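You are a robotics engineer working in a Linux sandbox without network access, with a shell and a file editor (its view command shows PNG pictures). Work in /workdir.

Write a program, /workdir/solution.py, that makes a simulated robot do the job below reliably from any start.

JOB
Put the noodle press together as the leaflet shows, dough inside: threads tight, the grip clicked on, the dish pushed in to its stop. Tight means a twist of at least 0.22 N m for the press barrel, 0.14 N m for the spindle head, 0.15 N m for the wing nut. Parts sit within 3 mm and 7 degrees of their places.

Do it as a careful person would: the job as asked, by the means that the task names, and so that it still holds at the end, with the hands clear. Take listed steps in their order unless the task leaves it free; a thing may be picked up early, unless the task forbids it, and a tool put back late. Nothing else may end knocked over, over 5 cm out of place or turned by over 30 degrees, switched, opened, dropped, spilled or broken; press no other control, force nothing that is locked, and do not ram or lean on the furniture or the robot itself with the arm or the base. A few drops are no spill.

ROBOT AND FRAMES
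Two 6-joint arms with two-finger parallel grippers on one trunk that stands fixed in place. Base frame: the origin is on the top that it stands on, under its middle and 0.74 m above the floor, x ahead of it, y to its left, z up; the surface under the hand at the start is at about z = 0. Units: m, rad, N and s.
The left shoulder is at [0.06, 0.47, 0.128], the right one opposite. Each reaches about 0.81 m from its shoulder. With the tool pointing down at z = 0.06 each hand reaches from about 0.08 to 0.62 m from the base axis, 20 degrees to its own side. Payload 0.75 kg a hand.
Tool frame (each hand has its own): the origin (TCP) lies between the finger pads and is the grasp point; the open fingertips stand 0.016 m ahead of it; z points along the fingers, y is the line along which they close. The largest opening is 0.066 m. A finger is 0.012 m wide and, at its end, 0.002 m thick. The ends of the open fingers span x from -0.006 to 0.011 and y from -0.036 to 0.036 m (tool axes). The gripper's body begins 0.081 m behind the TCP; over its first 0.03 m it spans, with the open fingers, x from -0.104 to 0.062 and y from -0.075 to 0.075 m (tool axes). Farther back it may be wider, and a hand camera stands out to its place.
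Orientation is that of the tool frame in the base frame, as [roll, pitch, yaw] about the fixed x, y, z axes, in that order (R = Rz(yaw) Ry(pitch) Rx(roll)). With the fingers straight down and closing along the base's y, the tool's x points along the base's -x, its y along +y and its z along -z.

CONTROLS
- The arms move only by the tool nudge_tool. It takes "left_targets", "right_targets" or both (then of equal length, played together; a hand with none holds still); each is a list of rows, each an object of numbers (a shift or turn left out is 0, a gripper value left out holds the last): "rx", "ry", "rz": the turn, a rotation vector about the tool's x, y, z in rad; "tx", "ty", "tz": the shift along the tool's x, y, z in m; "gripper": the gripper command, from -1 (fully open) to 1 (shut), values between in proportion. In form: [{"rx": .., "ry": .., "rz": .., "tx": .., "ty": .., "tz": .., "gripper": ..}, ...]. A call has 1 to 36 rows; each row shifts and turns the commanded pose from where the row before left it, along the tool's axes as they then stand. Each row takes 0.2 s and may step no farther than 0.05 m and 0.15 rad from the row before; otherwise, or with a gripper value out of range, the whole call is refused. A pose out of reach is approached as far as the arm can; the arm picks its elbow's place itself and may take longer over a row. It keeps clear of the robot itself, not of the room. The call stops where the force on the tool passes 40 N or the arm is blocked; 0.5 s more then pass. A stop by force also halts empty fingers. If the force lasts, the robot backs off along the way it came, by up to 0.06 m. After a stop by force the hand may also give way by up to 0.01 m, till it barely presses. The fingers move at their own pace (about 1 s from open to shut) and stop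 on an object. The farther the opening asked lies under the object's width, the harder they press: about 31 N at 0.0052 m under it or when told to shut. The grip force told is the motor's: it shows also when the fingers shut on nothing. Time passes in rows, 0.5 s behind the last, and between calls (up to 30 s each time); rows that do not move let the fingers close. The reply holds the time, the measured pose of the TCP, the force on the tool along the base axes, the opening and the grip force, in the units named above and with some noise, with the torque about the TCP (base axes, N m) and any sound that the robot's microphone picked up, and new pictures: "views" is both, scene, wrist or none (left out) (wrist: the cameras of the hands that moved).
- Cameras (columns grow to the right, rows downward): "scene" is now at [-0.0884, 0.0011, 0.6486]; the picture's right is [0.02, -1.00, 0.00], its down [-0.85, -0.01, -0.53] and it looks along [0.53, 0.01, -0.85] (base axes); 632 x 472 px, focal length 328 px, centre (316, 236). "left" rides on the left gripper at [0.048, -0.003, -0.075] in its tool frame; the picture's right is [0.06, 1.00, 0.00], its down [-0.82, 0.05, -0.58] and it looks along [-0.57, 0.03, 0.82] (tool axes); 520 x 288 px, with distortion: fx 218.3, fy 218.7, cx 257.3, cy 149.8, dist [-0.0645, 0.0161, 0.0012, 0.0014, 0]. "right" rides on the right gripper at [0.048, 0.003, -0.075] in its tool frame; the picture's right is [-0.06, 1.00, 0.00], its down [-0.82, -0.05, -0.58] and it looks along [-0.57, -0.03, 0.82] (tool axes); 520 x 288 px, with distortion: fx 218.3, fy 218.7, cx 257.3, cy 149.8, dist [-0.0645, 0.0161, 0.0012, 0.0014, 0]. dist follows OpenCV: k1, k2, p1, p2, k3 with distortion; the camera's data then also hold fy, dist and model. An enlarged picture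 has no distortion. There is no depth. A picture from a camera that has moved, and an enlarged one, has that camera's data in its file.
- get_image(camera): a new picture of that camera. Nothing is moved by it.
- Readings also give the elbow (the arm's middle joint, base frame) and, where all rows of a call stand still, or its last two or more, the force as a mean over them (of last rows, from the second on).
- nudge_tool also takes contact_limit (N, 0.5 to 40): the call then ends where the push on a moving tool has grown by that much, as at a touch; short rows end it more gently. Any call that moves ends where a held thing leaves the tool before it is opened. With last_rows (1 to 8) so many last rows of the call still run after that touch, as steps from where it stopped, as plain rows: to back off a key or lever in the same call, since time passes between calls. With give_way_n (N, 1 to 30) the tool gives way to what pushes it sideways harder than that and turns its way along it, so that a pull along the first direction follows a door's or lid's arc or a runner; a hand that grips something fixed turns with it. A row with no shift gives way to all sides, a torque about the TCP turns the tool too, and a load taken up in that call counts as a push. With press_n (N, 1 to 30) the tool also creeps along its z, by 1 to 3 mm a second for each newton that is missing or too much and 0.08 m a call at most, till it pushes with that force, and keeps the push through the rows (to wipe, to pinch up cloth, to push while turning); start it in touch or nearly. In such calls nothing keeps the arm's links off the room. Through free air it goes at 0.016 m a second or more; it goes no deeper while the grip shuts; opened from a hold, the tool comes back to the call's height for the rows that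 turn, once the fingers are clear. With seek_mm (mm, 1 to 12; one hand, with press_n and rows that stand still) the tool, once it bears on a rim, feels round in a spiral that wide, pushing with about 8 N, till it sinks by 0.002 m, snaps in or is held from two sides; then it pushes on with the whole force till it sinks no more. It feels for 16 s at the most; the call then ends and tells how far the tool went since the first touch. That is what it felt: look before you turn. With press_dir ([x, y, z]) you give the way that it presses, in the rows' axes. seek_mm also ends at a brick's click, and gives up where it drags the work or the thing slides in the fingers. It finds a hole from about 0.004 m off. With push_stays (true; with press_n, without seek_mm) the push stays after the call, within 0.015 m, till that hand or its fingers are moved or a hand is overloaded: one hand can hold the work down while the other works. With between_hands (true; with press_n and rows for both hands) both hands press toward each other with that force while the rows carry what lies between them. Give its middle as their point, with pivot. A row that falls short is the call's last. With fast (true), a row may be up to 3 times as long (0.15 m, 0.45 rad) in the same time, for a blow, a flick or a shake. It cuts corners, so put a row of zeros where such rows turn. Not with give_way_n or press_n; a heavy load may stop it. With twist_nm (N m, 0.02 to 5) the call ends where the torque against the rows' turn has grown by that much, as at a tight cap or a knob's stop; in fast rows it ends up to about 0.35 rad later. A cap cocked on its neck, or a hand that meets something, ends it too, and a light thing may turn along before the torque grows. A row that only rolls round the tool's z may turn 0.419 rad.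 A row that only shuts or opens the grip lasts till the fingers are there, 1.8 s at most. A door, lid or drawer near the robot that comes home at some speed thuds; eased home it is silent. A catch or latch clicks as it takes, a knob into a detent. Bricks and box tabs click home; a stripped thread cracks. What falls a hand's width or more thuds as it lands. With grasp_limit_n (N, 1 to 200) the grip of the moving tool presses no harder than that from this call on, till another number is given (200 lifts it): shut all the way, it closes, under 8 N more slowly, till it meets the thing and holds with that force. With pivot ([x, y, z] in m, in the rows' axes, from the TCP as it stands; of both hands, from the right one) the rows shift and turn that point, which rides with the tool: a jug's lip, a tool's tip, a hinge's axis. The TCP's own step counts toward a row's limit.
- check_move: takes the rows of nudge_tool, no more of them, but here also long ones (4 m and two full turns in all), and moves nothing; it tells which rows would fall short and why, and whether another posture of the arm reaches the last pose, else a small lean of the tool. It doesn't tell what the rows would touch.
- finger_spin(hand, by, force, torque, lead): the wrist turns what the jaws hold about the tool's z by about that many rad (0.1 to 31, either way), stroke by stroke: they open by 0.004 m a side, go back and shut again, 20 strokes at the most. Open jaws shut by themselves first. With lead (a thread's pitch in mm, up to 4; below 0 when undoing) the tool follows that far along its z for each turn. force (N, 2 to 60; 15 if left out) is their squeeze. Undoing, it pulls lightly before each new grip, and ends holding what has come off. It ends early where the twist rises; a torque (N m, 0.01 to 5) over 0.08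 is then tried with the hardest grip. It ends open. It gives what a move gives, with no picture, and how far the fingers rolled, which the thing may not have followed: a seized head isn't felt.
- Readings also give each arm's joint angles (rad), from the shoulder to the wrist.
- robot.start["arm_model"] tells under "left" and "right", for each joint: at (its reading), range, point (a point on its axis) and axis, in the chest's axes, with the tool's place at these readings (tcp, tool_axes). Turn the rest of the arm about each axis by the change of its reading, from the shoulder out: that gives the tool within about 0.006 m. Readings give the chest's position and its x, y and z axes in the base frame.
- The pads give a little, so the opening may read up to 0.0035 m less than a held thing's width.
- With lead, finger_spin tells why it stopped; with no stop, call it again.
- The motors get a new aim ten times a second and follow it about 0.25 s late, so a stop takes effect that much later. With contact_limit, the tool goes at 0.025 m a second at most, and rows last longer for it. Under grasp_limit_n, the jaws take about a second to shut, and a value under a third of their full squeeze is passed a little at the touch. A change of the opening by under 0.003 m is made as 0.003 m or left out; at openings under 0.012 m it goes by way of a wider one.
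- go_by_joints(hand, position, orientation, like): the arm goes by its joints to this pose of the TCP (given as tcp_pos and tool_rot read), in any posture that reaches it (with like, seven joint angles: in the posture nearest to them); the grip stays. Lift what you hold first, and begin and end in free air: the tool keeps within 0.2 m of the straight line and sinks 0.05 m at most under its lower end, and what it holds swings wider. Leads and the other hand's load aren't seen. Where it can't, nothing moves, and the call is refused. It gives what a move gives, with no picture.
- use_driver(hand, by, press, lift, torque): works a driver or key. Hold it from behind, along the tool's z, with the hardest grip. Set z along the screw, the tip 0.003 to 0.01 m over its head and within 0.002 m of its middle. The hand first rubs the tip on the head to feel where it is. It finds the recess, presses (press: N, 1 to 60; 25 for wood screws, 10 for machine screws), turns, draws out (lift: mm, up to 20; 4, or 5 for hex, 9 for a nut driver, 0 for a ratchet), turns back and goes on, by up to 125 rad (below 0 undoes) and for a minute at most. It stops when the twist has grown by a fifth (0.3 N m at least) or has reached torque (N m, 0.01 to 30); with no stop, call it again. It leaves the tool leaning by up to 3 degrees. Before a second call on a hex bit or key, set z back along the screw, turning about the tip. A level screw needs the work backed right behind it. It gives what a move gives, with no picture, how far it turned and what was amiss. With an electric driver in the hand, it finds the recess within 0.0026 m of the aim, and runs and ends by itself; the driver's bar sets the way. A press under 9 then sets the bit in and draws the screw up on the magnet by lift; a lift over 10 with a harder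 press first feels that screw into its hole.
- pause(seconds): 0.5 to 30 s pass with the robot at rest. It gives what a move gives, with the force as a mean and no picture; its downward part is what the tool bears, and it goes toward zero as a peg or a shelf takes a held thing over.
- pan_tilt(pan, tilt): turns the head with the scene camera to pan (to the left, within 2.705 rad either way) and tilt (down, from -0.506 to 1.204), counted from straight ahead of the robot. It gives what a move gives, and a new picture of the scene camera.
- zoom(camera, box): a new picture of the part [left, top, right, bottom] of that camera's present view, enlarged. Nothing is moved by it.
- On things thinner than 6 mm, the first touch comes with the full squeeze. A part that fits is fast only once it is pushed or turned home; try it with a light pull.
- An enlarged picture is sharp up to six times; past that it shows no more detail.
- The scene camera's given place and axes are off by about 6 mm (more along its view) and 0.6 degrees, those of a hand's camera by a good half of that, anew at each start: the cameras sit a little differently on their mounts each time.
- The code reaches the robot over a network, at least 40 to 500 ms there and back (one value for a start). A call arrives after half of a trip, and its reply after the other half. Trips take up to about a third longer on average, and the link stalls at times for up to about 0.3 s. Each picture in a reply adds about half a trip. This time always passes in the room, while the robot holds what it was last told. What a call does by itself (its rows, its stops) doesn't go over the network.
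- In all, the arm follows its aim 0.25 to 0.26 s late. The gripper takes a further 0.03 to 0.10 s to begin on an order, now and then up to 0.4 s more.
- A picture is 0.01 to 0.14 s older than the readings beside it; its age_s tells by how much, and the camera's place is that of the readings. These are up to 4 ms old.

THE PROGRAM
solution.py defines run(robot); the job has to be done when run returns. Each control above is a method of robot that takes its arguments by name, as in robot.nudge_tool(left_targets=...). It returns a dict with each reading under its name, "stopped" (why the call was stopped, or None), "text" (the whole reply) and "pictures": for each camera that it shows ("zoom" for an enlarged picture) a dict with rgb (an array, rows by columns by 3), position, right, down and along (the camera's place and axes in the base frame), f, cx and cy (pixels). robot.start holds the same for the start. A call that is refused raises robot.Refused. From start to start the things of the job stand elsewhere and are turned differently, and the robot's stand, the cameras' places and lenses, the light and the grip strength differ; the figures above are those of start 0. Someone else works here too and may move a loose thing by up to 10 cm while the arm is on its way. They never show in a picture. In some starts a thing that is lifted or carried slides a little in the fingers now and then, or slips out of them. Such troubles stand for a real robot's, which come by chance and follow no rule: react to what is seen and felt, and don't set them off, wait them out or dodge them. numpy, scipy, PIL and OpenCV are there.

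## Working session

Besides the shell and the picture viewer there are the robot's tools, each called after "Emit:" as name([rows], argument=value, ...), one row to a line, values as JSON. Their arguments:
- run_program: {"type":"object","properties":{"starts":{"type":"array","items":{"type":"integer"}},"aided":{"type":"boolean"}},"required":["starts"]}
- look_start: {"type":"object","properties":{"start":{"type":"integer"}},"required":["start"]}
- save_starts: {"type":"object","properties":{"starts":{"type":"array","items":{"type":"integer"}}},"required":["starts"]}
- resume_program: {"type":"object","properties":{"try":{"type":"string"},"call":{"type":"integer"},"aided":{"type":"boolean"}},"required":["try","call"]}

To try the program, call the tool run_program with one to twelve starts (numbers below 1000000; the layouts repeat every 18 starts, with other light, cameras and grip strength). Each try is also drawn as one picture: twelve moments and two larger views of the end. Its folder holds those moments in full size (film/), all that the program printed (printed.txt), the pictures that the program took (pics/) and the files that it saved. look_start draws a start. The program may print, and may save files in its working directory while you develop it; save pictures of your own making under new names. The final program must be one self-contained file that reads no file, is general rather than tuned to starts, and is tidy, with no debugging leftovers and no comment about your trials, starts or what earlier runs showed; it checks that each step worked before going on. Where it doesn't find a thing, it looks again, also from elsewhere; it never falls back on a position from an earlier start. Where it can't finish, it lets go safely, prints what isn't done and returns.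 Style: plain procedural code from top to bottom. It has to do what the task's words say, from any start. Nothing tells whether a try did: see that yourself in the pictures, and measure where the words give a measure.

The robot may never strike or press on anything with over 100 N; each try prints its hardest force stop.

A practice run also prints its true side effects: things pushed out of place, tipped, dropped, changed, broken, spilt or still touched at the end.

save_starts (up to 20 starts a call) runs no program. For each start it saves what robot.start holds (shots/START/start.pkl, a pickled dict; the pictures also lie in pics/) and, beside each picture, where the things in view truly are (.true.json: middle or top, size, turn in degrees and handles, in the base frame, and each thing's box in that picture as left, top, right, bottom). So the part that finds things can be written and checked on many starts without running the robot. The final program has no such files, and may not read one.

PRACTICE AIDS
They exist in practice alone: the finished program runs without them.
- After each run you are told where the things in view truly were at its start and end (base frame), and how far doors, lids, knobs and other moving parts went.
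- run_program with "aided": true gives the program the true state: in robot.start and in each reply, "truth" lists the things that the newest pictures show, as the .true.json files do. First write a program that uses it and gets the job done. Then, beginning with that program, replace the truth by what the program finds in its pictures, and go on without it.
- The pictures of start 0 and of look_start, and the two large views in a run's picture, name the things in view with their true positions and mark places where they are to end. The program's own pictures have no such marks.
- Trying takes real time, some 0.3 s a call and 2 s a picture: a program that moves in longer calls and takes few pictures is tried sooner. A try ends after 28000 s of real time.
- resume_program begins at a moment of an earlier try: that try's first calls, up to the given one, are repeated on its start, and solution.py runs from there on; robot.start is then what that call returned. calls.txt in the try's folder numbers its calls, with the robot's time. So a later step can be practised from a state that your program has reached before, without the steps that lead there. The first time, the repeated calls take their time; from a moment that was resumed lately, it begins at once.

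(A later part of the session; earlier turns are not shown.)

```bash
cd /workdir && cat src/f_find.py src/g_move.py
```

```text
# ---------------------------------------------------------------- finding things

# Colours as log(red / green) and log(blue / green), taken relative to the table top's.
COLOURS = {"table": (0.01, 0.01), "grey": (0.17, 0.04), "beige": (0.27, -0.21), "wood": (0.39, -0.28),
           "brass": (0.41, -0.62), "teal": (-0.47, 0.28), "blue": (-0.29, 0.45), "red": (0.85, -0.1)}
MATERIALS = [*COLOURS, "black", "odd"]
CELL = 2 * MM
GRID = np.dstack([*np.meshgrid(np.arange(0.02, 0.73, CELL), np.arange(-0.76, 0.76, CELL), indexing="ij")])
# For each thing: its main colour, its width in the map (mm) and the ways that it can rest.
LYING = about_x(np.pi / 2)
LOOKS = {
    "leaflet": ("grey", 150, [np.eye(4)]),
    "beige": ("beige", 240, [np.eye(4)]),
    "blue": ("blue", 240, [np.eye(4)]),
    "stand": ("teal", 140, [np.eye(4)]),
    "dish": ("grey", 76, [np.eye(4)]),
    "head": ("brass", 56, [np.eye(4), LYING, about_x(113 * DEG)]),
    "barrel": ("grey", 62, [np.eye(4), about_x(94 * DEG), about_x(np.pi)]),
    "dough": ("grey", 44, [np.eye(4), about_x(16 * DEG), LYING]),
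    "die": ("brass", 46, [np.eye(4), about_x(14 * DEG)]),
    "crank": ("teal", 44, [about_x(roll * DEG) for roll in (0, 28, -28, 90, -90)] + [about_y(-18 * DEG) @ about_x(np.pi)]),
    "grip": ("wood", 26, [np.eye(4), about_x(87 * DEG), about_x(112 * DEG), about_x(65 * DEG), about_x(np.pi)]),
    "nut": ("brass", 24, [np.eye(4)] + [LYING @ about_z(roll * DEG) for roll in (0, 19, -19)]),
}
ROUND = ("head", "barrel", "dough", "die", "grip")
FLAT = ("leaflet", "beige", "blue", "stand")


def logs_of(view):
    logs = np.log(cv2.GaussianBlur(view["rgb"].astype(np.float32), (0, 0), 0.8) + 4)
    return np.dstack([logs[..., 0] - logs[..., 1], logs[..., 2] - logs[..., 1], logs[..., 1]])


def palette_of(views):
    """The materials' colours and brightness in this light; the table is the greenest third of the pictures."""
    logs = np.vstack([logs_of(view)[::3, ::3].reshape(-1, 3) for view in views])
    green = -logs[:, :2].max(1)
    palette = np.c_[list(COLOURS.values()), np.zeros(len(COLOURS))] + np.median(logs[green > np.percentile(green, 65)], 0)
    nearest = np.linalg.norm(logs[:, None, :2] - palette[:, :2], axis=2).argmin(1)
    for board in map(MATERIALS.index, ("beige", "blue")):
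        if (nearest == board).sum() > 200:
            palette[board] = np.median(logs[nearest == board], 0)
    return palette.astype(np.float32)


def materials_in(view):
    if "materials" not in view:
        logs, palette = logs_of(view), lenses[view["camera"]]["palette"]
        distances = np.array([np.hypot(logs[..., 0] - red, logs[..., 1] - blue) for red, blue, _ in palette])
        found, off = distances.argmin(0).astype(np.uint8), distances.min(0)
        light = logs[..., 2] - palette[found, 2]
        table, grey, beige, blue = (found == MATERIALS.index(name) for name in ("table", "grey", "beige", "blue"))
        found[table & (off > 0.08) | blue & (off > 0.12) | beige & ((off > 0.07) | (np.abs(light) > 0.25))] = MATERIALS.index("odd")
        found[(table | grey) & (light < -0.85)] = MATERIALS.index("black")
        view["materials"] = found
    return view["materials"]


def silhouette(view, bodies, without=()):
    """Where the bodies lie in the picture, less their pieces of the given materials."""
    mask = np.zeros(view["size"][::-1], np.uint8)
    for body in bodies:
        for hull in body["model"]["hulls"]:
            if hull["material"] not in without:
                corners = project(view, carry(body["pose"], hull["points"])).clip(-5000, 5000)
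                cv2.fillConvexPoly(mask, cv2.convexHull(corners.round().astype(np.int32)), 1)
    return mask


def likeness(view, name):
    """1 where the picture has the thing's colour and 0.5 on other foreground, unless a known thing is there."""
    view["pose"] = camera_of(view["camera"])[0]
    worth = [1 if material == LOOKS[name][0] else 0 if material in ("table", "beige", "blue", "black") or name in FLAT
             else 0.5 for material in MATERIALS]
    known = silhouette(view, [body_of(other) for other in things if other != name], ("beige", "blue"))
    return np.float32(worth)[materials_in(view)] * (cv2.dilate(known, np.ones((7, 7))) == 0)


def from_above(views, masks, height):
    """The pictures' masks drawn into one map of the plane at this height."""
    points = np.dstack([GRID, np.full(GRID.shape[:2], height)])
    return np.max([cv2.remap(mask.astype(np.float32), project(view, points).astype(np.float32), None, cv2.INTER_LINEAR)
                   for view, mask in zip(views, masks)], 0)


def likely_spots(views, name):
    """The places on the table that look most like the thing, best first."""
    height = 0 if name in FLAT else 15 * MM
    mask = from_above(views, [likeness(view, name) for view in views], height) * link["table"]
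    if name == "leaflet":
        strips = cv2.blur(mask, (210, 12), borderType=cv2.BORDER_CONSTANT)
        row = np.argmax(strips.max(1) > 0.5)
        return [np.r_[GRID[row, np.argmax(strips[min(row + 6, len(mask) - 1)])] + [SHAPES[name]["middle"][0], 0], 0]]
    size, spots = round(LOOKS[name][1] * MM / CELL), []
    density = cv2.blur(cv2.blur(mask, (size, size)), (size // 2, size // 2))
    while len(spots) < 4 and density.max() > 0.1:
        row, column = np.unravel_index(density.argmax(), density.shape)
        spots.append(np.r_[GRID[row, column], height])
        cv2.circle(density, (int(column), int(row)), size, 0, -1)
    return spots


def floor_under(points):
    """The height of the table, a board, its bars or the stand's plate under each point."""
    heights = np.zeros(len(points))
    for name, count in (("beige", 1), ("blue", 3), ("stand", 1)):
        if name in things and not carrier_of(name):
            local = carry(inverse(pose_of(name)), points)[:, :2]
            for hull in SHAPES[name]["hulls"][:count]:
                low, high = hull["points"].min(0), hull["points"].max(0)
                heights = np.maximum(heights, ((local > low[:2]) & (local < high[:2])).all(1) * high[2])
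    return heights


def resting(name, frame):
    """The pose lowered or raised till the thing rests on what lies under it."""
    if name in FLAT:
        return shift(*frame[:2, 3]) @ about_z(yaw_of(frame))
    points = carry(frame, SHAPES[name]["points"])
    return shift(z=(floor_under(points) - points[:, 2]).max()) @ frame


def colour_match(view, body):
    """How well the thing's colour fills the body's silhouette and ends at its outline."""
    like, inside = likeness(view, body["name"]), silhouette(view, [body])
    around = cv2.dilate(inside, np.ones((25, 25))) > inside
    return like[inside > 0].sum() / max(inside.sum(), 1) - like[around].sum() / max(around.sum(), 1)


def rest_spread(name, frame):
    """How closely a resting pose is known (mm, degrees): loosely where the thing may lean on an edge."""
    if name in FLAT:
        return [6, 6, 0.3], [0.15, 0.15, 6]
    points = carry(frame, SHAPES[name]["points"])
    points = np.vstack([points.mean(0) + (points - points.mean(0)) * share for share in (0.4, 0.7, 1.1)])
    return ([4, 4, 3], [7, 7, 8]) if np.ptp(floor_under(points)) > MM else ([4, 4, 0.7], [1.5, 1.5, 8])


def best_rest(view, name, spot):
    """The resting pose near the spot that suits the picture best, and its merit."""
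    shape, others = SHAPES[name], [body for body in occluders(view) if body["name"] not in (name, "beige", "blue")]
    core = np.average([hull["middle"] for hull in shape["hulls"]], 0, [hull["radius"] ** 3 for hull in shape["hulls"]])
    wander = np.diag(spread([np.clip(shape["radius"] / MM / 5, 5, 14)] * 2 + [0.1], [0.1, 0.1, 3]) ** 2)
    found = []
    for rest in LOOKS[name][2]:
        tried, odds = [], -0.2 * (rest[2, 2] < -0.9 or name == "dough" and rest[2, 2] < 0.5)
        headings = np.arange(0, 180 if name in ("beige", "dish") else 360, 6 if name in FLAT else 10)
        if name == "leaflet":
            headings = np.arange(-21, 22, 3)
        if name in ROUND and abs(rest[2, 2]) > 0.99:
            headings = [0]
        for heading in headings:
            frame = resting(name, shift(*spot) @ about_z(heading * DEG) @ rest @ shift(*-core))
            if name != "leaflet":
                now = carry(frame, core)
                frame = resting(name, shift(*on_plane(view, project(view, spot), now[2]) - now) @ frame)
            body = {"name": name, "model": shape, "pose": frame}
            score, twist = guesses(view, [body], wander, count=560)[0]
            tried.append((score, odds, displaced([body], twist)[0]))
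        found += sorted(tried, key=lambda item: -item[0])[:4]
    results = []
    for _, odds, body in found:
        body.update(pose=resting(name, body["pose"]), slopes=0)
        prior = expectation(view, [body])[1] + np.diag(spread(*rest_spread(name, body["pose"])) ** 2)
        body = displaced([body], fit(view, [body], prior, np.zeros(6), others, (10, 8, 5, 3))[0])[0]
        results.append((agreement(view, body, others)[0] + 0.5 * colour_match(view, body) + odds, body["pose"]))
    return max(results, key=lambda result: result[0])


def find(views, name):
    """Searches the views for the thing, enlarges the likely spots and takes the best fit into the belief."""
    things.pop(name, None)
    results = []
    for spot in likely_spots(views, name):
        reach = SHAPES[name]["radius"] + 20 * MM
        view = snapshot(views[0]["camera"], spot + reach * np.vstack([np.eye(3), -np.eye(3)]))
        results.append((*best_rest(view, name, spot), view))
        if results[-1][0] > 0.92:
            break
    merit, frame, view = max(results, key=lambda result: result[0], default=(0, None, None))
    if merit < 0.8:
        return False
    believe(name, resting(name, frame) if name in FLAT else frame, None, *rest_spread(name, frame))
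    return name == "leaflet" or name in observe(view, [body_of(name)])


def survey():
    """Pictures of the two halves of the table; the first ones also tell where the table and the napkin are."""
    views = [snapshot("scene", [[0.1, 0.02 * -side, 0], [0.7, 0.02 * -side, 0], [0.3, 0.62 * side, 0]]) for side in (1, -1)]
    if "table" not in link:
        lenses["scene"]["palette"] = palette_of(views)
        top, red = [np.uint8(from_above(views, [materials_in(view) == MATERIALS.index(material) for view in views],
                                        15 * MM) > 0.5) for material in ("table", "red")]
        top = cv2.fillConvexPoly(0 * top, cv2.convexHull(cv2.findNonZero(cv2.erode(top, np.ones((9, 9))))), 1)
        _, patches, sizes, _ = cv2.connectedComponentsWithStats(cv2.dilate(red, np.ones((13, 13))))
        cloth = (patches > 0) & (sizes[patches, cv2.CC_STAT_AREA] > 2000)
        link["table"] = top * ~cloth * (np.linalg.norm(GRID, axis=2) > 0.08)
        folds = GRID[::4, ::4][cv2.erode(np.uint8(cloth), np.ones((17, 17)))[::4, ::4] > 0]
        link["cloth"] = np.c_[folds, np.full(len(folds), 0.025)]
    return views


# ---------------------------------------------------------------- moving the arms

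OPEN = 65.9 * MM
PLAY = np.array([4.5, 28, 8.2, 3.5, 2, 4.5]) / 1000
SAFE_RANGE = np.array([[-2.9, 2.9], [-1.6, 1.15], [0.56, 2.85], [-2.9, 2.9], [0.25, 2.12], [-2.98, 2.98]])
HAND_SOLIDS = [box(-22, 22, -77, 77, -100, -75), box(20, 64, -13, 13, -95, -68), box(-42, 15, -21, 21, -135, -100),
               box(-42, 28, -35, 35, -225, -135),
               np.array([(x, y, z) for x, z in ((-110, -96), (-120, -119), (-77, -139), (-42, -135), (-42, -105))
                         for y in (-23, 23)])]


def slack_of(joints):
    """How far the joints are from their safe limits, and the wrist from the waist's axis, in rad."""
    if joints is None:
        return -1.0
    outward = UPPER_ARM * np.sin(joints[1] + CRANKED) + FOREARM * np.sin(joints[1] + joints[2])
    return min((joints - SAFE_RANGE[:, 0]).min(), (SAFE_RANGE[:, 1] - joints).min(), 6 * (outward - 0.1))


def joints_for(hand, tool):
    """The joint readings at which the tool truly has this pose, or None."""
    own = errors[SLOTS[hand]]
    joints = backward(hand, shift(*-own[6:9]) @ tool @ inverse(nudged(own[9:15])))
    return None if joints is None else joints - own[:6]


def play_of(hand):
    """How far each joint may trail its aim; the shoulder's friction grows with the reach."""
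    wrist = links_of(hand, arms[hand]["joints"])[4][:3, 3]
    return PLAY * [1, np.linalg.norm((wrist - shoulder(hand))[:2]), 1, 1, 1, 1]


def row_of(change):
    return dict(zip(("tx", "ty", "tz", "rx", "ry", "rz"), map(float, np.r_[change[:3, 3], turn_of(change)])))


def leg(hand, start, end, pace=1.0):
    """Postures on the way from start to end, near enough to each other for one row each."""
    tools = [forward(hand, joints) for joints in np.linspace(start, end, 7)]
    far, angle = 6 * np.max([gap(a, b) for a, b in zip(tools, tools[1:])], 0)
    count = int(max(far / 0.038, angle / 0.125, np.abs(end - start).max() / 0.15) / pace) + 1
    return list(np.linspace(start, end, count + 1)[1:])


def drive(hand, postures, pace=1.0, touching=False):
    """Runs the joints through the postures, with the aim leading each joint by its play."""
    arm, play = arms[hand], play_of(hand)
    start = now = arm["joints"]
    lead, aims = (arm["aim"] - now).clip(-play, play), [arm["aim"]]
    for posture in postures:
        lead = np.where(np.abs(posture - now) > 0.0008, 0.9 * play * np.sign(posture - now), lead)
        if np.abs(now + lead - aims[-1]).max() > 0.002:
            aims += leg(hand, aims[-1], now + lead)
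        aims += leg(hand, aims[-1], posture + lead, pace)
        now = posture
    aims[-1:] = [aims[-1] + (aims[-2] - aims[-1]) * share for share in (0.45, 0.15, 0)]
    tools = [forward(hand, aim) for aim in aims]
    rows = [row_of(inverse(a) @ b) for a, b in zip(tools, tools[1:])]
    for first in range(0, len(rows), 36):
        reply = call("nudge_tool", **{hand + "_targets": rows[first:first + 36]})
        if reply["stopped"] or "out of reach" in reply["text"]:
            arm["aim"] = arm["joints"]
            if "left the tool" in str(reply["stopped"]):
                arm["held"] = np.inf
            raise Setback(reply["stopped"] or f"the {hand} arm fell short")
    arm["aim"] = aims[-1]
    if not touching:
        lag, moved = aims[-1] - arm["joints"], (arm["joints"] - start) * np.sign(lead) > 0.002
        lag = np.where(moved, (lag + play * np.sign(lead)) / 2, lag)
        arm["aim"] = arm["joints"] + lag.clip(-1.2 * play, 1.2 * play)


def line_between(start, goal):
    """Poses along the straight way to the goal."""
    far, angle = gap(start, goal)
    count = int(max(far / 0.01, angle / 0.08)) + 1
    return [pose(start[:3, :3] @ turn(turn_of(inverse(start) @ goal) * k / count),
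                 start[:3, 3] + (goal - start)[:3, 3] * k / count) for k in range(1, count + 1)]


def glide(hand, goal, pace=1.0, touching=False):
    """Moves the tool along a straight line."""
    postures = [joints_for(hand, tool) for tool in line_between(pose_of(hand), goal)]
    if min(map(slack_of, postures)) < -0.2:
        raise Setback(f"the {hand} arm does not reach")
    if carry(goal, np.vstack(HAND_SOLIDS) * MM)[:, 2].min() < 0:
        raise Setback(f"the {hand} hand would meet the table")
    drive(hand, postures, pace, touching)


def settle(hand, goal, within=0.8 * MM, tries=4):
    """Moves the tool to the goal and corrects what the soft joints leave over."""
    for _ in range(tries):
        off = np.linalg.norm((pose_of(hand) - goal)[:3, 3] * [1, 1, 0.6])
        if off < within and gap(pose_of(hand), goal)[1] < 20 * within:
            break
        glide(hand, goal)


def press_down(hand, force, seconds):
    """Creeps straight down, or back, till the tool presses with this force."""
    down = [float(value) for value in -forward(hand, arms[hand]["joints"])[2, :3]]
    reply = call("nudge_tool", **{hand + "_targets": [{}] * (5 * seconds)}, press_n=force, press_dir=down)
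    arms[hand]["aim"] = arms[hand]["joints"]
    return reply


def set_jaws(hand, width, force=200):
    order = float(np.clip(1 - 2 * width / OPEN, -1, 1))
    return call("nudge_tool", **{hand + "_targets": [{"gripper": order}]}, grasp_limit_n=force)


# ---------------------------------------------------------------- keeping clear

def surface(shape, spacing):
    """Points spread over the faces of a model."""
    points = []
    for hull in shape["hulls"]:
        for corners in hull["points"][ConvexHull(hull["points"]).simplices]:
            shares = np.linspace(0, 1, int(np.linalg.norm(corners - np.roll(corners, 1, 0), axis=1).max() / spacing * 2) + 2)
            points += [corners[0] + (corners[1] - corners[0]) * u + np.outer(shares[shares <= 1.001 - u], corners[2] - corners[0])
                       for u in shares]
    points = np.vstack(points)
    return points[np.unique(np.round(points / spacing), axis=0, return_index=True)[1]]


SURFACES = {name: surface(shape, np.clip(shape["radius"] / 14, 3 * MM, 12 * MM)) for name, shape in SHAPES.items()}
TRUNK = surface(model([("black", lathe((48, 0), (48, 60))), ("black", lathe((30, 60), (30, 500)))]), 15 * MM)


def obstacles(without=()):
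    """Points on everything that stands on the table."""
    clouds = [carry(pose_of(name), SURFACES[name]) for name in things if name not in without and not carrier_of(name)]
    return np.vstack([TRUNK, link.get("cloth", TRUNK[:0]), *clouds])


def bulk_of(solids):
    """Corners and face planes of convex solids given in mm."""
    planes = [np.unique(ConvexHull(points * MM).equations.round(5), axis=0) for points in solids]
    corners, most = np.vstack(solids) * MM, max(map(len, planes))
    return {"corners": corners, "low": corners.min(0) - 0.03, "high": corners.max(0) + 0.03,
            "planes": np.float32([np.resize(rows, (most, 4)) for rows in planes]).transpose(1, 0, 2).copy()}


def hand_solids(width):
    sections = [(-3, 8, 0, 2, 16), (-12, 15, 0, 15, -15), (-26, 27, 0, 29, -48), (-26, 27, 0, 29, -76)]
    return HAND_SOLIDS + [np.vstack([finger_section(*a, side), finger_section(*b, side)]) + [0, side * width / MM / 2, 0]
                          for a, b in zip(sections, sections[1:]) for side in (1, -1)]


@functools.cache
def hand_bulk(width):
    return bulk_of(hand_solids(width))


def present_bulk(hand):
    """The hand as it is, with a box round what it holds."""
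    solids = hand_solids(arms[hand]["width"])
    for name in things:
        if carrier_of(name) == hand:
            limits = np.c_[SHAPES[name]["points"].min(0), SHAPES[name]["points"].max(0)]
            solids.append(carry(inverse(pose_of(hand)) @ pose_of(name), box(*limits.ravel())) / MM)
    return bulk_of(solids)


def room(tool, bulk, cloud):
    """The distance from the bulk at this pose to the nearest of the points, up to 30 mm."""
    local = np.float32(inverse(tool)[:3, :3] @ cloud.T + inverse(tool)[:3, 3:])
    local = local[:, ((local > bulk["low"][:, None]) & (local < bulk["high"][:, None])).all(0)]
    sides = bulk["planes"] @ np.vstack([local, np.ones_like(local[:1])])
    return float(sides.max(0).min(initial=0.03))


def arm_room(hand, joints, bulk, cloud):
    """The distance from the hand and forearm to the table and the points."""
    own = errors[SLOTS[hand]]
    links = [shift(*own[6:9]) @ frame for frame in links_of(hand, joints + own[:6])]
    local = carry(inverse(links[3]), cloud[cloud[:, 2] > 0.05])
    local[:, 2] = np.maximum(np.abs(local[:, 2] - SIDE[hand] * FOREARM / 2) - FOREARM / 2, 0)
    return min(room(links[6], bulk, cloud), carry(links[6], bulk["corners"])[:, 2].min(),
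               np.linalg.norm(local, axis=1).min() - 0.04)


def travel(hand, goal):
    """Takes the tool through free air to the goal, by a way round where the straight one is blocked."""
    for other in SIDE:
        if other != hand:
            park(other)
    move_freely(hand, goal)


def free_way(start, end, clear):
    """Postures from start to end with clear legs between them, grown at random from both ends; or None."""
    if clear(start, end):
        return [start, end]
    trees = [[start]], [[end]]
    for attempt in range(500):
        own, other = trees[attempt % 2], trees[1 - attempt % 2]
        way = own[RANDOM.integers(min(len(own), 1 + attempt // 30))]
        step = way[-1] + RANDOM.uniform(0.1, 0.5) * RANDOM.standard_normal(6) * [0.4, 0.7, 0.7, 0.5, 0.7, 0.7]
        if clear(way[-1], step):
            own.append(way + [step])
            for partner in sorted(other, key=lambda branch: np.linalg.norm(branch[-1] - step))[:2]:
                if clear(step, partner[-1]):
                    return (own[-1] + partner[::-1])[::-1 if attempt % 2 else 1]
    return None


def move_freely(hand, goal):
    start, end = arms[hand]["joints"], joints_for(hand, goal)
    if slack_of(end) < -0.1:
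        raise Setback(f"the {hand} arm does not reach")
    bulk, cloud = present_bulk(hand), obstacles()
    ends = [(joints, arm_room(hand, joints, bulk, cloud) - 2 * MM) for joints in (start, end)]
    least = min(slack_of(start), slack_of(end), 0) - 0.01
    if ends[1][1] < -4 * MM:
        raise Setback(f"there is no room for the {hand} hand")

    def blocked(joints):
        needed = min(margin, *(free + 0.04 * np.linalg.norm(joints - near) for near, free in ends))
        return slack_of(joints) < least or arm_room(hand, joints, bulk, cloud) < needed

    def clear(a, b):
        shares = RANDOM.permutation(np.linspace(0, 1, int(np.abs(b - a).max() / 0.03) + 2))
        return not any(blocked(a + (b - a) * share) for share in (1, *shares))

    for margin in (25 * MM, 14 * MM, 7 * MM):
        way = free_way(start, end, clear)
        if way:
            drive(hand, way[1:])
            return
    raise Setback(f"no free way for the {hand} arm")


def park(hand):
    goal = pose(DOWN, [0.25, 0.5 * SIDE[hand], 0.28])
    if gap(pose_of(hand), goal)[0] > 0.03:
        move_freely(hand, goal)
```

```bash
cd /workdir && cat src/h_hold.py
```

```text
# ---------------------------------------------------------------- choosing a grasp

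PINCH = np.array([1.0, 0, 9]) * MM
# Where each thing is pinched (mm), its width there (mm) and the squeeze (N).
# The crank can be held by its pin as well, and the stand by the barrel's collar.
HOLDS = {"stand": ((0, 0, 53.5), 49, 200), "die": ((0, 0, 9.5), 48.2, 200), "barrel": ((0, 0, 48), 50.2, 200),
         "dough": ((0, 0, 32), 36.5, 2), "head": ((0, 0, 15), 57.8, 200), "crank": ((2, 0, 9.5), 22.6, 200),
         "nut": ((0, 0, 14.5), 39.8, 200), "grip": ((0, 0, 19), 21.5, 200), "dish": ((30, 34.3, 13), 2.8, 200),
         "pin": ((57.2, 0, 25), 7.6, 200), "collar": ((0, 0, 58), 57.8, 200)}
TILTS = np.array([0, 15, 30, 40, 45, 50, 55, 70, 90, 110, 130, 135]) * DEG
TILTS = np.r_[TILTS, -TILTS[1:]]
BODY = bulk_of(HAND_SOLIDS)


def grasp_at(point, azimuth, tilt=0.0, roll=0.0):
    """The tool's pose in a thing's frame that pinches it at the point (mm); tilt 0 is from straight above."""
    return shift(*np.array(point) * MM) @ about_z(azimuth) @ about_x(roll) @ about_y(tilt) @ DOWN @ shift(*-PINCH)


def grasps_of(hold, frame, tilts=TILTS):
    """Ways to hold a thing that has this pose, with the fingers side by side and pointing more or less down."""
    upright, (point, width, force) = frame[2, 2] > 0.8, HOLDS[hold]
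    if hold == "dish":
        ways = [(np.multiply(point, (end, side, 1)), azimuth, -12 * DEG * side * np.cos(azimuth))
                for end in (1, -1) for side in (1, -1) for azimuth in (0, np.pi)]
    elif hold == "crank":
        ways = [(point, azimuth, 0) for azimuth in (0, np.pi) if upright]
    elif hold == "nut":
        ways = [(point, azimuth, 0) for azimuth in (np.pi / 2, -np.pi / 2)]
    else:
        across = np.arctan2(frame[2, 1], frame[2, 0])
        ways = [(point, across + turned * DEG, 0) for turned in range(0, 360, 15 if abs(frame[2, 2]) > 0.8 else 180)]
    low = hold == "nut" and not upright and abs(frame[2, 0]) > 0.1
    grasps = [{"pose": grasp_at(point, azimuth, tilt, roll), "hold": hold, "azimuth": azimuth, "tilt": tilt,
               "low": low, "width": width * MM, "open": min(OPEN, (width + (9 if low else 20)) * MM), "force": force}
              for point, azimuth, roll in ways for tilt in tilts if not low or 60 * DEG < abs(tilt) < 120 * DEG]
    return [grasp for grasp in grasps if (frame @ grasp["pose"])[2, 2] < -0.6]


def finger_points(grasp):
    """Corners along the fingers' lower ends, open and shut."""
    return np.vstack([finger_section(-3 - 0.29 * up, 8 + 0.23 * up, 0, 2 + 0.42 * up, 16 - up, side) * MM
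                      + [0, side * width / 2, 0] for up in (0, 6, 14) for side in (1, -1)
                      for width in (grasp["open"], grasp["width"])])


def above_floor(frame, grasp):
    """The tool's pose for the grasp, raised so that the fingertips stay clear of what the thing lies on."""
    tool = frame @ grasp["pose"]
    points = carry(tool, finger_points(grasp))
    return shift(z=max(0, (floor_under(points) + 1.2 * MM - points[:, 2]).max())) @ tool


def way_to(tool):
    """The tool's poses on its approach, which is short high up, where the arms' reach is scarce."""
    return [tool @ shift(z=-back) for back in ((0.07, 0.03, 0) if tool[2, 3] < 0.12 else (0.028, 0.014, 0))]


def ease_of(hand, tools):
    """How far from its joints' limits the arm stays at the first and last of the poses."""
    return min(slack_of(joints_for(hand, tool)) for tool in (tools[0], tools[-1]))


def room_for(hand, name, tools, opening):
    """The clearance of the fingers and of the rest of the arm at these poses."""
    parts, everything, bulk = obstacles((name, "beige", "blue")), obstacles((name,)), hand_bulk(opening)
    return (min(room(tool, bulk, parts) for tool in tools),
            min(arm_room(hand, joints_for(hand, tool), BODY, everything) for tool in tools))


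def picks(name, frame, grasps, hands, count=30):
    """Those of the grasps that one of the arms can reach with room to spare, best first."""
    options = []
    for grasp in grasps:
        for hand in hands:
            if ease_of(hand, way_to(frame @ grasp["pose"])) > 0:
                tool = above_floor(frame, grasp)
                ease, lifted = ease_of(hand, way_to(tool)), gap(tool, frame @ grasp["pose"])[0] / MM
                if ease > 0 and lifted < (14 if grasp["low"] else 6):
                    cost = 3 * max(0, 0.4 - ease) + 0.15 * lifted + 1 + tool[2, 2] + RANDOM.uniform(0, 0.05)
                    options.append({**grasp, "hand": hand, "tool": tool, "cost": cost + grasp.get("cost", 0)})
    found = []
    for option in sorted(options, key=lambda option: option["cost"]):
        fingers, body = room_for(option["hand"], name, way_to(option["tool"]), option["open"])
        if fingers > (1.5 * MM if option["tool"][2, 3] < 0.06 else -MM) and body > 5 * MM:
            option["cost"] += max(0, 1 - fingers / (12 * MM)) + max(0, 1 - body / (20 * MM))
            found.append(option)
            if len(found) == count:
                break
    return sorted(found, key=lambda option: option["cost"])


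# ---------------------------------------------------------------- taking and setting down

def reattach(name, on, shifts, turns):
    believe(name, pose_of(name), on, shifts, turns)


def spot(name, camera, shifts, turns):
    """Looks for a thing where it should be, then more widely; tells whether it was seen."""
    for scale in (1, 3):
        doubt(name, np.multiply(shifts, scale), np.multiply(turns, scale))
        if name in look(camera, points_of(name, 0.02)):
            return True
    return False


def approach(name, grasp):
    """Brings the open hand close to a thing, looking at it twice on the way."""
    hand = grasp["hand"]
    set_jaws(hand, grasp["open"])
    travel(hand, way_to(above_floor(pose_of(name), grasp))[0])
    for stage in (0, 1):
        settle(hand, way_to(above_floor(pose_of(name), grasp))[stage], 4 * MM, 2)
        if not spot(name, hand, [1.5, 1.5, 0.2], [1, 1, 2]):
            link["missed"] = name
            raise Setback(f"the {name} is not where it was")


def pinch(name, grasp, width, force):
    """Shuts the fingers on the thing, which they move to their middle."""
    hand = grasp["hand"]
    set_jaws(hand, width, force)
    if not -4.5 * MM < arms[hand]["width"] - grasp["width"] < 3 * MM:
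        withdraw(hand, 4 * MM * UP)
        raise Setback(f"the {name} is not between the fingers")
    arms[hand].update(held=min(arms[hand]["width"], grasp["width"]), picked=pose_of(hand))
    offset = (inverse(pose_of(hand)) @ pose_of(name) @ grasp["pose"])[1, 3]
    believe(name, shift(*-offset * pose_of(hand)[:3, 1]) @ pose_of(name), hand, 1.0, 2.0)


def scoop(name, grasp):
    """Catches a nut that lies on a wing tip lightly by its tips, rolls it level and slides the fingers deeper."""
    hand = grasp["hand"]
    glide(hand, shift(z=-4 * MM) @ above_floor(pose_of(name), grasp), touching=True)
    pinch(name, grasp, grasp["width"] - 8 * MM, 4)
    frame = pose_of(name)
    level = frame @ about_z(wrap(np.arctan2(frame[2, 1], frame[2, 0]) - np.pi / 2, np.pi))
    glide(hand, tool_for(name, shift(z=MM) @ level), 0.5, touching=True)
    if holds(hand):
        glide(hand, shift(*-14 * MM * UP - 6 * MM * frame[:3, 2]) @ pose_of(hand), 0.5, touching=True)
    pinch(name, grasp, grasp["width"] - 8 * MM, grasp["force"])
    doubt(name, [3, 0.3, 3], [3, 15, 3])


def take(name, grasp):
    approach(name, grasp)
    settle(grasp["hand"], shift(z=3 * MM * grasp["low"]) @ above_floor(pose_of(name), grasp), 1.2 * MM, 5)
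    if grasp["low"]:
        scoop(name, grasp)
    else:
        pinch(name, grasp, 0, grasp["force"])


def tool_for(name, frame):
    """The pose of the carrying tool that puts the thing at this pose."""
    return frame @ inverse(things[name]["local"])


def holds(hand):
    return arms[hand]["width"] > arms[hand]["held"] - 5 * MM


def check_hold(name):
    """Makes sure that the thing is still held, and looks where it sits in the fingers."""
    hand = carrier_of(name)
    if not holds(hand):
        raise Setback(f"the {name} has left the fingers")
    if not spot(name, hand, [1.5, 0.3, 1.5], [1, 3, 1]):
        raise Setback(f"the {name} has slid in the fingers")


def withdraw(hand, way, pace=1.0):
    """Shifts the tool by as much of this way as the arm can reach."""
    for share in np.linspace(1, 0.1, 10):
        goal = shift(*way * share) @ pose_of(hand)
        if slack_of(joints_for(hand, goal)) > -0.1:
            glide(hand, goal, pace)
            return


def lift(name):
    withdraw(carrier_of(name), 0.035 * UP, 0.6)
    check_hold(name)


def let_go(name, on, shifts, turns, back=0.06):
    """Eases the push, opens the fingers and draws the hand back."""
    hand = carrier_of(name)
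    drive(hand, [arms[hand]["joints"]], touching=True)
    reattach(name, on, shifts, turns)
    set_jaws(hand, min(OPEN, arms[hand]["width"] + 18 * MM))
    withdraw(hand, -back * pose_of(hand)[:3, 2])


def set_down(name, frame):
    hand = carrier_of(name)
    travel(hand, tool_for(name, shift(z=0.03) @ frame))
    check_hold(name)
    settle(hand, tool_for(name, shift(z=6 * MM) @ frame), 2 * MM, 3)
    for depth in (1, 3):
        glide(hand, tool_for(name, shift(z=-depth * MM) @ frame), touching=True)
    let_go(name, None, [2, 2, 0], [1, 1, 4])
    upright = frame[2, 2] > 0.9
    frame = aligning(frame[:3, 2], UP) @ frame if upright else frame
    believe(name, resting(name, pose(frame, pose_of(name)[:3, 3])), None, 0.7, 1)
    if not spot(name, hand, [2, 2, 0.2], [1, 1, 4] if upright else [7, 7, 4]):
        link["missed"] = name
        raise Setback(f"the {name} did not stay where it was set down")


# ---------------------------------------------------------------- fetching a part

# The tilt in degrees at which a part lies on its side.
SIDEWAYS = {"barrel": 94, "dough": 90, "head": 90, "pin": 90, "nut": 90, "grip": 87}
LEAN = (-56 * DEG, 46 * DEG)


def free_spots(name):
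    """Level places on the table or a board with free room round them, as (x, y, z, room)."""
    spots = GRID[::10, ::10][cv2.erode(link["table"], np.ones((41, 41)))[::10, ::10] > 0]
    cloud = np.vstack([obstacles((name, "beige", "blue"))[::5, :2], link["reserved"]])
    rim = circle(1, 0)[::2] * (np.linalg.norm((SHAPES[name]["points"] - SHAPES[name]["middle"])[:, :2], axis=1).max()
                               + 10 * MM)
    found = []
    for x, y in spots[(spots[:, 0] > 0.1) & (np.abs(spots[:, 1]) < 0.5)]:
        heights = floor_under(np.vstack([rim, 0.5 * rim]) + [x, y, 0])
        free = np.linalg.norm(cloud - [x, y], axis=1).min() - np.linalg.norm(rim[0])
        if np.ptp(heights) < MM and free > 0.012:
            found.append((x, y, heights[0], free))
    return np.array(found).reshape(-1, 4)


def place_for(name, grasp, pitch, spots, good):
    """A pose at one of the spots, for which good holds, where the hand can set the thing down; or None."""
    hand, rest = grasp["hand"], about_y(pitch) @ about_z(-grasp["azimuth"])
    rest = shift(*-carry(rest, SHAPES[name]["middle"]) * [1, 1, 0]) @ rest
    rest = shift(z=-carry(rest, SHAPES[name]["points"])[:, 2].min()) @ rest
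    rests, tries = [about_z(heading) @ rest for heading in np.arange(12) * 30 * DEG], 0
    for x, y, z, _ in spots[np.linalg.norm(spots[:, :2] - shoulder(hand)[:2], axis=1) < 0.7]:
        frames = [shift(x, y, z) @ rest for rest in rests]
        ways = [way_to(frame @ grasp["pose"]) for frame in frames]
        eases = np.array([min(ease_of(hand, way), 0.5) + RANDOM.uniform(0, 0.02) for way in ways])
        for index in np.argsort(-eases)[:(eases > 0.12).sum()][:4]:
            fingers, body = room_for(hand, name, ways[index], grasp["open"])
            if fingers > 12 * MM and body > 7 * MM and good(frames[index]):
                return frames[index]
            tries += 1
        if tries > 60:
            break
    return None


def next_move(name, options, hands, ready):
    """One of the grasps, and a place that brings the part nearer to being ready for these hands."""
    frame, spots = pose_of(name), free_spots(name)
    far = np.min([np.linalg.norm(spots[:, :2] - shoulder(hand)[:2], axis=1) for hand in hands], 0)
    costs = (0.5 * np.linalg.norm(spots[:, :2] - frame[:2, 3], axis=1) - 5 * np.minimum(spots[:, 3], 0.07)
             + 2 * np.maximum(np.abs(far - 0.39) - 0.07, 0) + RANDOM.uniform(0, 0.03, len(spots)))
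    spots, far = spots[np.argsort(costs)], far[np.argsort(costs)]
    lying = SIDEWAYS.get(options[0]["hold"], 0) * DEG if options else 0

    def can_stand(place):
        tilts = TILTS[(TILTS > LEAN[0]) & (TILTS < LEAN[1])]
        return picks(name, place, grasps_of(options[0]["hold"], place, tilts), SIDE, 1)

    def anywhere(place):
        return True

    def cost_of(move):
        grasp, pitch = move
        return grasp["cost"] + abs(grasp["tilt"] + pitch) / 2 + abs(pitch) / 4 + 0.5 * (grasp["hand"] not in hands)

    for pitches, within, good in (({0, lying, -lying}, 0.57, ready), ({0}, 1, anywhere), ({lying, -lying}, 1, can_stand)):
        moves = [(grasp, pitch) for grasp in options for pitch in pitches if LEAN[0] < grasp["tilt"] + pitch < LEAN[1]
                 and (name != "crank" or pitch == 0 or good is can_stand)]
        kinds = {(grasp["hand"], grasp["tilt"], pitch): (grasp, pitch) for grasp, pitch in moves[::-1]}
        for grasp, pitch in sorted(kinds.values(), key=cost_of):
            place = place_for(name, grasp, pitch, spots[far < within], good)
            if place is not None:
                return grasp, place
    raise Setback(f"no arm can move the {name} on")


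def move_on(name, hands, ready):
    """Moves a part to a better place, and plans that anew if the part turns in the fingers."""
    frame = pose_of(name)
    options = picks(name, frame, grasps_of(name, frame), SIDE, 200)
    if name == "crank" and not options:
        options = picks(name, frame, grasps_of("pin", frame), SIDE, 200)
    grasp, place = next_move(name, options, hands, ready)
    take(name, grasp)
    lift(name)
    held = inverse(things[name]["local"])
    if gap(held, grasp["pose"])[1] > 6 * DEG:
        x, _, z = (about_z(-grasp["azimuth"]) @ held)[:3, 2]
        _, place = next_move(name, [{**grasp, "pose": held, "tilt": np.arctan2(-x, -z)}], hands, ready)
    set_down(name, place)


def fetch(name, hands, ready):
    """Takes a part with a grasp that ready offers, first turning it over or passing it on if there is none."""
    for _ in range(5):
        options = ready(pose_of(name))
        if options:
            take(name, options[0])
            lift(name)
            return
        move_on(name, hands, ready)
    raise Setback(f"the {name} does not get within reach")
```

```bash
cd /workdir && sed -n 1,290p src/i_steps.py
```

```text
# ---------------------------------------------------------------- planning the way onto the press

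# What each part goes on; then, in mm in that thing's frame, the x of its axis
# and the heights at which it enters, is let go, and sits in the end.
SEATS = {"die": ("stand", 0, 57, 55, 52.2), "barrel": ("stand", 0, 63, 52, 45), "dough": ("barrel", 0, 76, 53, 17),
         "head": ("barrel", 0, 76, 64.6, 58), "crank": ("head", 0, 83, 54.4, 54.4), "nut": ("head", 0, 83, 76.2, 69),
         "grip": ("crank", 57.2, 35, 17.5, 15), "dish": ("stand", 26.7, 8.5, 8.5, 8.5)}
# The threads' pitch (mm), their length in turns and the twist that makes them tight (N m).
THREADS = {"barrel": (4, 2, 0.22), "head": (3, 2, 0.14), "nut": (1.25, 6, 0.15)}
# How far the fingers may lean from a part's axis as they put it on, in degrees.
SLANTS = {"die": 45, "barrel": 110, "dough": 45, "head": 110, "crank": 30, "nut": 110, "grip": 110, "dish": 30}
DISH_ENTRY = 106
DISH_BULK = bulk_of([SHAPES["dish"]["points"] / MM])
ALL_ROUND = np.arange(0, 360, 20) * DEG


def seat_of(name, height, yaw=0.0):
    """The part's pose upright on its axis at this height (mm), turned against what it goes on."""
    base, x, entry = SEATS[name][:3]
    place = carry(pose_of(base), [x * MM, 0, entry * MM]) + (height - entry) * MM * UP
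    return shift(*place) @ about_z(yaw_of(pose_of(base)) + yaw)


def lane_at(x, height, yaw):
    """The dish's pose on its way under the bridge, in mm along the stand and over its plate."""
    return pose_of("stand") @ shift(x * MM, 0, (SEATS["dish"][2] + height) * MM) @ about_z(yaw)


def way_in(name, yaw):
    """The part's poses over its entry, at its entry and where it is let go."""
    _, x, entry, release, _ = SEATS[name]
    if name == "dish":
        return [lane_at(DISH_ENTRY, 25, yaw), lane_at(DISH_ENTRY, 0, yaw), lane_at(x, 0, yaw)]
    return [seat_of(name, height, yaw) for height in (entry + 15, entry, release)]


def misfit_of(name):
    """How far a part is from its place: in mm to the side and upward, and in degrees of tilt."""
    base, x, _, _, height = SEATS[name]
    local = inverse(pose_of(base)) @ pose_of(name)
    side = np.hypot(local[0, 3] / MM - x, local[1, 3] / MM)
    return side, local[2, 3] / MM - height, angle_between(local[:3, 2], UP) / DEG


def best_yaw(name, hand, hold, yaws):
    """The cheapest of these turns of a part, held with the tool at this pose in its frame: (cost, yaw)."""
    ways = [(yaw, [frame @ hold for frame in way_in(name, yaw)]) for yaw in yaws]
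    eases = [min(slack_of(joints_for(hand, tool)) for tool in tools) for _, tools in ways]
    best = (np.inf, None)
    for index in np.argsort(eases)[::-1]:
        yaw, tools = ways[index]
        cost = 3 * max(0, 0.4 - eases[index])
        if eases[index] < 0.02 or cost >= best[0] - 0.05:
            break
        fingers, body = room_for(hand, name, tools, min(OPEN, (HOLDS[name][1] + 18) * MM))
        if name == "dish":
            around = obstacles(("stand", "beige", "blue", *SEATS))
            body = min(body, room(way_in(name, yaw)[1], DISH_BULK, around) - 6 * MM)
        cost += max(0, 1 - fingers / (6 * MM)) + max(0, 1 - body / (25 * MM))
        if fingers > 0 and body > 6 * MM and cost < best[0]:
            best = (cost, yaw)
    return best


def readiness(name, yaws):
    """The hands that can put the part on, and a function that lists their grasps for it at a given pose."""
    costs, tilts = {}, TILTS[np.abs(TILTS) < (SLANTS[name] + 1) * DEG]

    def grasps_for(hand, frame):
        grasps = []
        for grasp in grasps_of(name, frame, tilts):
            key = (hand, grasp["tilt"] if name in ROUND else grasp["pose"].tobytes())
            if key not in costs:
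                costs[key] = best_yaw(name, hand, grasp["pose"], yaws)[0] + 0.7 * abs(grasp["tilt"])
            grasps.append({**grasp, "cost": costs[key]})
        return [grasp for grasp in grasps if np.isfinite(grasp["cost"])]

    def ready(frame):
        options = [option for hand in hands for option in picks(name, frame, grasps_for(hand, frame), [hand], 8)]
        return sorted(options, key=lambda option: option["cost"])

    hands = [hand for hand in SIDE if grasps_for(hand, np.eye(4))]
    if not hands:
        raise Setback(f"no arm can put the {name} on")
    return hands, ready


def dish_cost(hand):
    grasps = grasps_of("dish", np.eye(4), np.array([0, 15, -15, 30, -30]) * DEG)
    return min(best_yaw("dish", hand, grasp["pose"], [0])[0] + abs(grasp["tilt"])
               for grasp in grasps if grasp["pose"][0, 3] > 0)


def thumb_pose():
    """The hand that presses the grip home, the pose with its shut fingertips over the grip, and its ease."""
    top, tips = seat_of("grip", SEATS["grip"][3] + 44), DOWN @ shift(x=-2.6 * MM, z=-16 * MM)
    options = [(hand, top @ about_z(yaw) @ about_y(lean) @ tips, lean)
               for hand in SIDE for yaw in ALL_ROUND for lean in (0, 10 * DEG)]
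    return max([(hand, tool, min(slack_of(joints_for(hand, tool)), 0.35) - lean) for hand, tool, lean in options],
               key=lambda option: option[2])


def crank_yaws():
    """The crank's ways onto its square that leave the most room for the grip and the dish."""
    def later_cost():
        holds = [grasp_at(HOLDS["grip"][0], 0, tilt * DEG) for tilt in (0, 55, -55)]
        grip = min(best_yaw("grip", hand, hold, ALL_ROUND)[0] + (hand != nearest_hand("grip"))
                   for hand in SIDE for hold in holds)
        dish = supposing({"grip": seat_of("grip", SEATS["grip"][4])},
                         lambda: min(dish_cost(hand) + (hand != nearest_hand("dish")) for hand in SIDE))
        return min(grip, 9) + min(dish, 9) - 5 * thumb_pose()[2]

    yaws = np.arange(4) * np.pi / 2
    costs = np.array([supposing({"crank": seat_of("crank", SEATS["crank"][4], yaw)}, later_cost) for yaw in yaws])
    return yaws[costs <= costs.min() + 0.4]


def nearest_hand(name):
    return "left" if pose_of(name)[1, 3] > 0 else "right"


# ---------------------------------------------------------------- bringing the stand within reach

PLATE = np.array([(x, y, 0) for x in np.linspace(-55.8, 100.4, 9) for y in np.linspace(-65.6, 65.6, 7)]) * MM
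# The highest that the tool comes over the ring with each part (m).
TOOL_HEIGHTS = {"die": 0.09, "barrel": 0.135, "dough": 0.177, "head": 0.16, "crank": 0.205, "nut": 0.225, "grip": 0.21}


def swept(goal):
    """Points on the table that the stand passes over on its way to the goal."""
    frames = [pose_of("stand"), *line_between(pose_of("stand"), goal)[::-3]]
    return np.vstack([carry(frame, PLATE) for frame in frames])


def board_gap(points):
    """The distance from the points to the nearest board; below zero where they overlap."""
    return min([(np.abs(carry(inverse(pose_of(name)), points)[:, :2]) - SHAPES[name]["points"][:, :2].max(0))
                .max(1).min() for name in ("beige", "blue") if name in things], default=1.0)


def loose_parts():
    return [name for name in SEATS if things[name]["on"] is None]


def in_the_way(goal):
    """The parts on the stand's way, or too near the goal to be taken once the press stands there."""
    lane, names = swept(goal)[:, None, :2], []
    for name in loose_parts():
        points = points_of(name)[::7, :2]
        distances = np.linalg.norm(lane - points, axis=2).min(1)
        if (np.linalg.norm(points - goal[:2, 3], axis=1).min() < (0.115 if name in ("crank", "dish", "nut") else 0.08)
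                or distances.min() < min(0.025, distances[:len(PLATE)].min() - 2 * MM)):
            names.append(name)
    return names


def reach_costs(name, goal):
    """For each hand, how hard the part is to put on with the stand at the goal, passing it over included."""
    costs, upright_reach = {}, np.sqrt(0.57 ** 2 - (TOOL_HEIGHTS[name] + HAND - shoulder("left")[2]) ** 2)
    for hand in SIDE:
        beyond = max(0, np.linalg.norm((goal[:3, 3] - shoulder(hand))[:2]) - upright_reach)
        passing = np.linalg.norm((pose_of(name)[:3, 3] - shoulder(hand))[:2]) > 0.55 and hand != nearest_hand(name)
        costs[hand] = 3 * beyond + passing if beyond < HAND * np.sin(min(SLANTS[name], 50) * DEG) else np.inf
    return costs


def pull_for(goal):
    """A grasp on the stand that reaches to the goal, with the fingers closing along the way; or None."""
    frame, riders = pose_of("stand"), dict.fromkeys(set(SEATS) - set(loose_parts()))
    hold, tilts = ("collar", [45, 50, -45, -50]) if "barrel" in riders else ("stand", [0, 15, -15, 22, -22])
    way, grasps = unit((goal - frame)[:3, 3]), grasps_of(hold, frame, np.array(tilts) * DEG)
    grasps = [{**grasp, "cost": 1 - abs((frame @ grasp["pose"])[:3, 1] @ way) + abs(grasp["tilt"])} for grasp in grasps
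              if abs((frame @ grasp["pose"])[:3, 1] @ way) > 0.6]
    for grasp in picks("stand", frame, grasps, SIDE):
        hand, tools = grasp["hand"], [step @ grasp["pose"] for step in line_between(frame, goal)[::-4]]
        if (min(ease_of(hand, way_to(tool)) for tool in tools) > 0
                and supposing(riders, room_for, hand, "stand", tools, OPEN)[1] > 0.01):
            return grasp
    return None


def best_stand_pose():
    """Where the stand serves best, counting the arms' reach and the parts that have to be moved or passed over."""
    frame, options = pose_of("stand"), []
    least_gap = min(board_gap(carry(frame, PLATE)), 15 * MM)
    places = [(x, y) for x in np.arange(0.2, 0.43, 0.015) for y in np.arange(-0.2, 0.2, 0.0125)]
    for x, y in [frame[:2, 3]] + [place for place in places if np.linalg.norm(place - frame[:2, 3]) > 0.02]:
        ease = max(slack_of(joints_for(hand, pose(DOWN, [x, y, TOOL_HEIGHTS["nut"]]))) for hand in SIDE)
        if ease < 0.08:
            continue
        cost = 6 * max(0, 0.3 - ease) + sum(min(reach_costs(name, shift(x, y)).values())
                                            for name in loose_parts() if name in TOOL_HEIGHTS)
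        for turned in (0, 20 * DEG, -20 * DEG):
            goal = shift(x, y, frame[2, 3]) @ about_z(yaw_of(frame) + turned)
            far, squeeze = gap(frame, goal)[0], least_gap - board_gap(swept(goal))
            if squeeze < 25 * MM and (not turned or far > 0.08):
                options.append((cost + 70 * max(0, squeeze) + 0.7 * (far > MM) + 2 * far + abs(turned), goal))
    best = (np.inf, None)
    for cost, goal in sorted(options, key=lambda option: option[0]):
        if cost >= best[0] - 0.6:
            break
        cost += 0.7 * len(in_the_way(goal))
        if cost < best[0] - 0.6:
            built = {**dict.fromkeys(SEATS), "stand": goal, "barrel": goal @ shift(z=0.045), "head": goal @ shift(z=0.103)}
            cost += min(supposing(built, dish_cost, hand) + 1.5 * (hand != nearest_hand("dish")) for hand in SIDE)
            if cost < best[0] and (gap(frame, goal)[0] < MM or pull_for(goal)):
                best = (cost, goal)
    if best[1] is None:
        raise Setback("there is no good place for the stand")
    return best[1]


def clear_away(name, goal):
    costs = reach_costs(name, goal) if name in TOOL_HEIGHTS else {nearest_hand(name): 0}
    hands, tilts = [min(costs, key=costs.get)], TILTS[np.abs(TILTS) < (SLANTS[name] + 1) * DEG]
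    move_on(name, hands, lambda frame: picks(name, frame, grasps_of(name, frame, tilts), hands, 1))


def drag_stand(goal):
    """Slides the stand over the table, aiming beyond the goal by as much as the arm gives."""
    grasp = pull_for(goal)
    if grasp is None:
        raise Setback("no arm can pull the stand")
    take("stand", grasp)
    aim = tool_for("stand", shift(z=3 * MM) @ goal)
    for _ in range(4):
        glide(grasp["hand"], aim, touching=True)
        left = (goal - pose_of("stand"))[:2, 3]
        if np.linalg.norm(left) < 4 * MM:
            break
        aim = shift(*0.75 * left.clip(-0.04, 0.04)) @ aim
    let_go("stand", None, 1, 1)
    believe("stand", resting("stand", pose_of("stand")), None, [3, 3, 0.3], [0.1, 0.1, 3])
    if not spot("stand", grasp["hand"], [3, 3, 0], [0, 0, 2]):
        link["missed"] = "stand"
        raise Setback("the stand did not follow the hand")


def place_stand():
    """Brings the stand to where the arms can work on it, unless it still stands where it was brought."""
    if "placed" in link and gap(link["placed"], pose_of("stand"))[0] < 0.015:
        return
    goal = best_stand_pose()
    zone = np.vstack([circle(radius, 0) for radius in (50, 90)]) * MM + goal[:3, 3]
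    link["reserved"] = np.vstack([zone, swept(goal)])[:, :2]
    for _ in range(10):
        for name in in_the_way(goal)[:1]:
            clear_away(name, goal)
    if gap(goal, pose_of("stand"))[0] > MM:
        drag_stand(goal)
        review()
    if gap(goal, pose_of("stand"))[0] > 0.012:
        raise Setback("the stand is not yet in its place")
    link["placed"] = pose_of("stand")


# ---------------------------------------------------------------- putting parts on

def bring(name, yaws):
    """Fetches the part and holds it over its entry; returns its turn."""
    fetch(name, *readiness(name, yaws))
    hand = carrier_of(name)
    yaw = best_yaw(name, hand, inverse(things[name]["local"]), yaws)[1]
    if yaw is None:
        raise Setback(f"the {name} cannot be put on as it is held")
    travel(hand, tool_for(name, way_in(name, yaw)[0]))
    check_hold(name)
    return yaw


def line_up(name, place):
    """Holds the part at the pose that the function gives, and looks at it and the press."""
    hand = carrier_of(name)
    settle(hand, tool_for(name, place()), MM, 3)
    seen = look(hand, np.vstack([points_of(name, 0.015), place()[:3, 3] - 0.025 * UP]))
    if name not in seen:
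        check_hold(name)
    if not seen.keys() & {"stand", SEATS[name][0]} and not spot("stand", "scene", [1, 1, 0], [0, 0, 1]):
        link["missed"] = "stand"
        raise Setback("the stand is not where it was")


def lower(name, yaws):
    """Brings the part and lowers it along its axis till it bears on the press; tries anew if it catches."""
    yaw, (_, _, entry, release, seat) = bring(name, yaws), SEATS[name]
    hand, lowest = carrier_of(name), release - (0 if name in ("die", "dough") else 4)
    for _ in range(4):
        for over in (8, 4):
```

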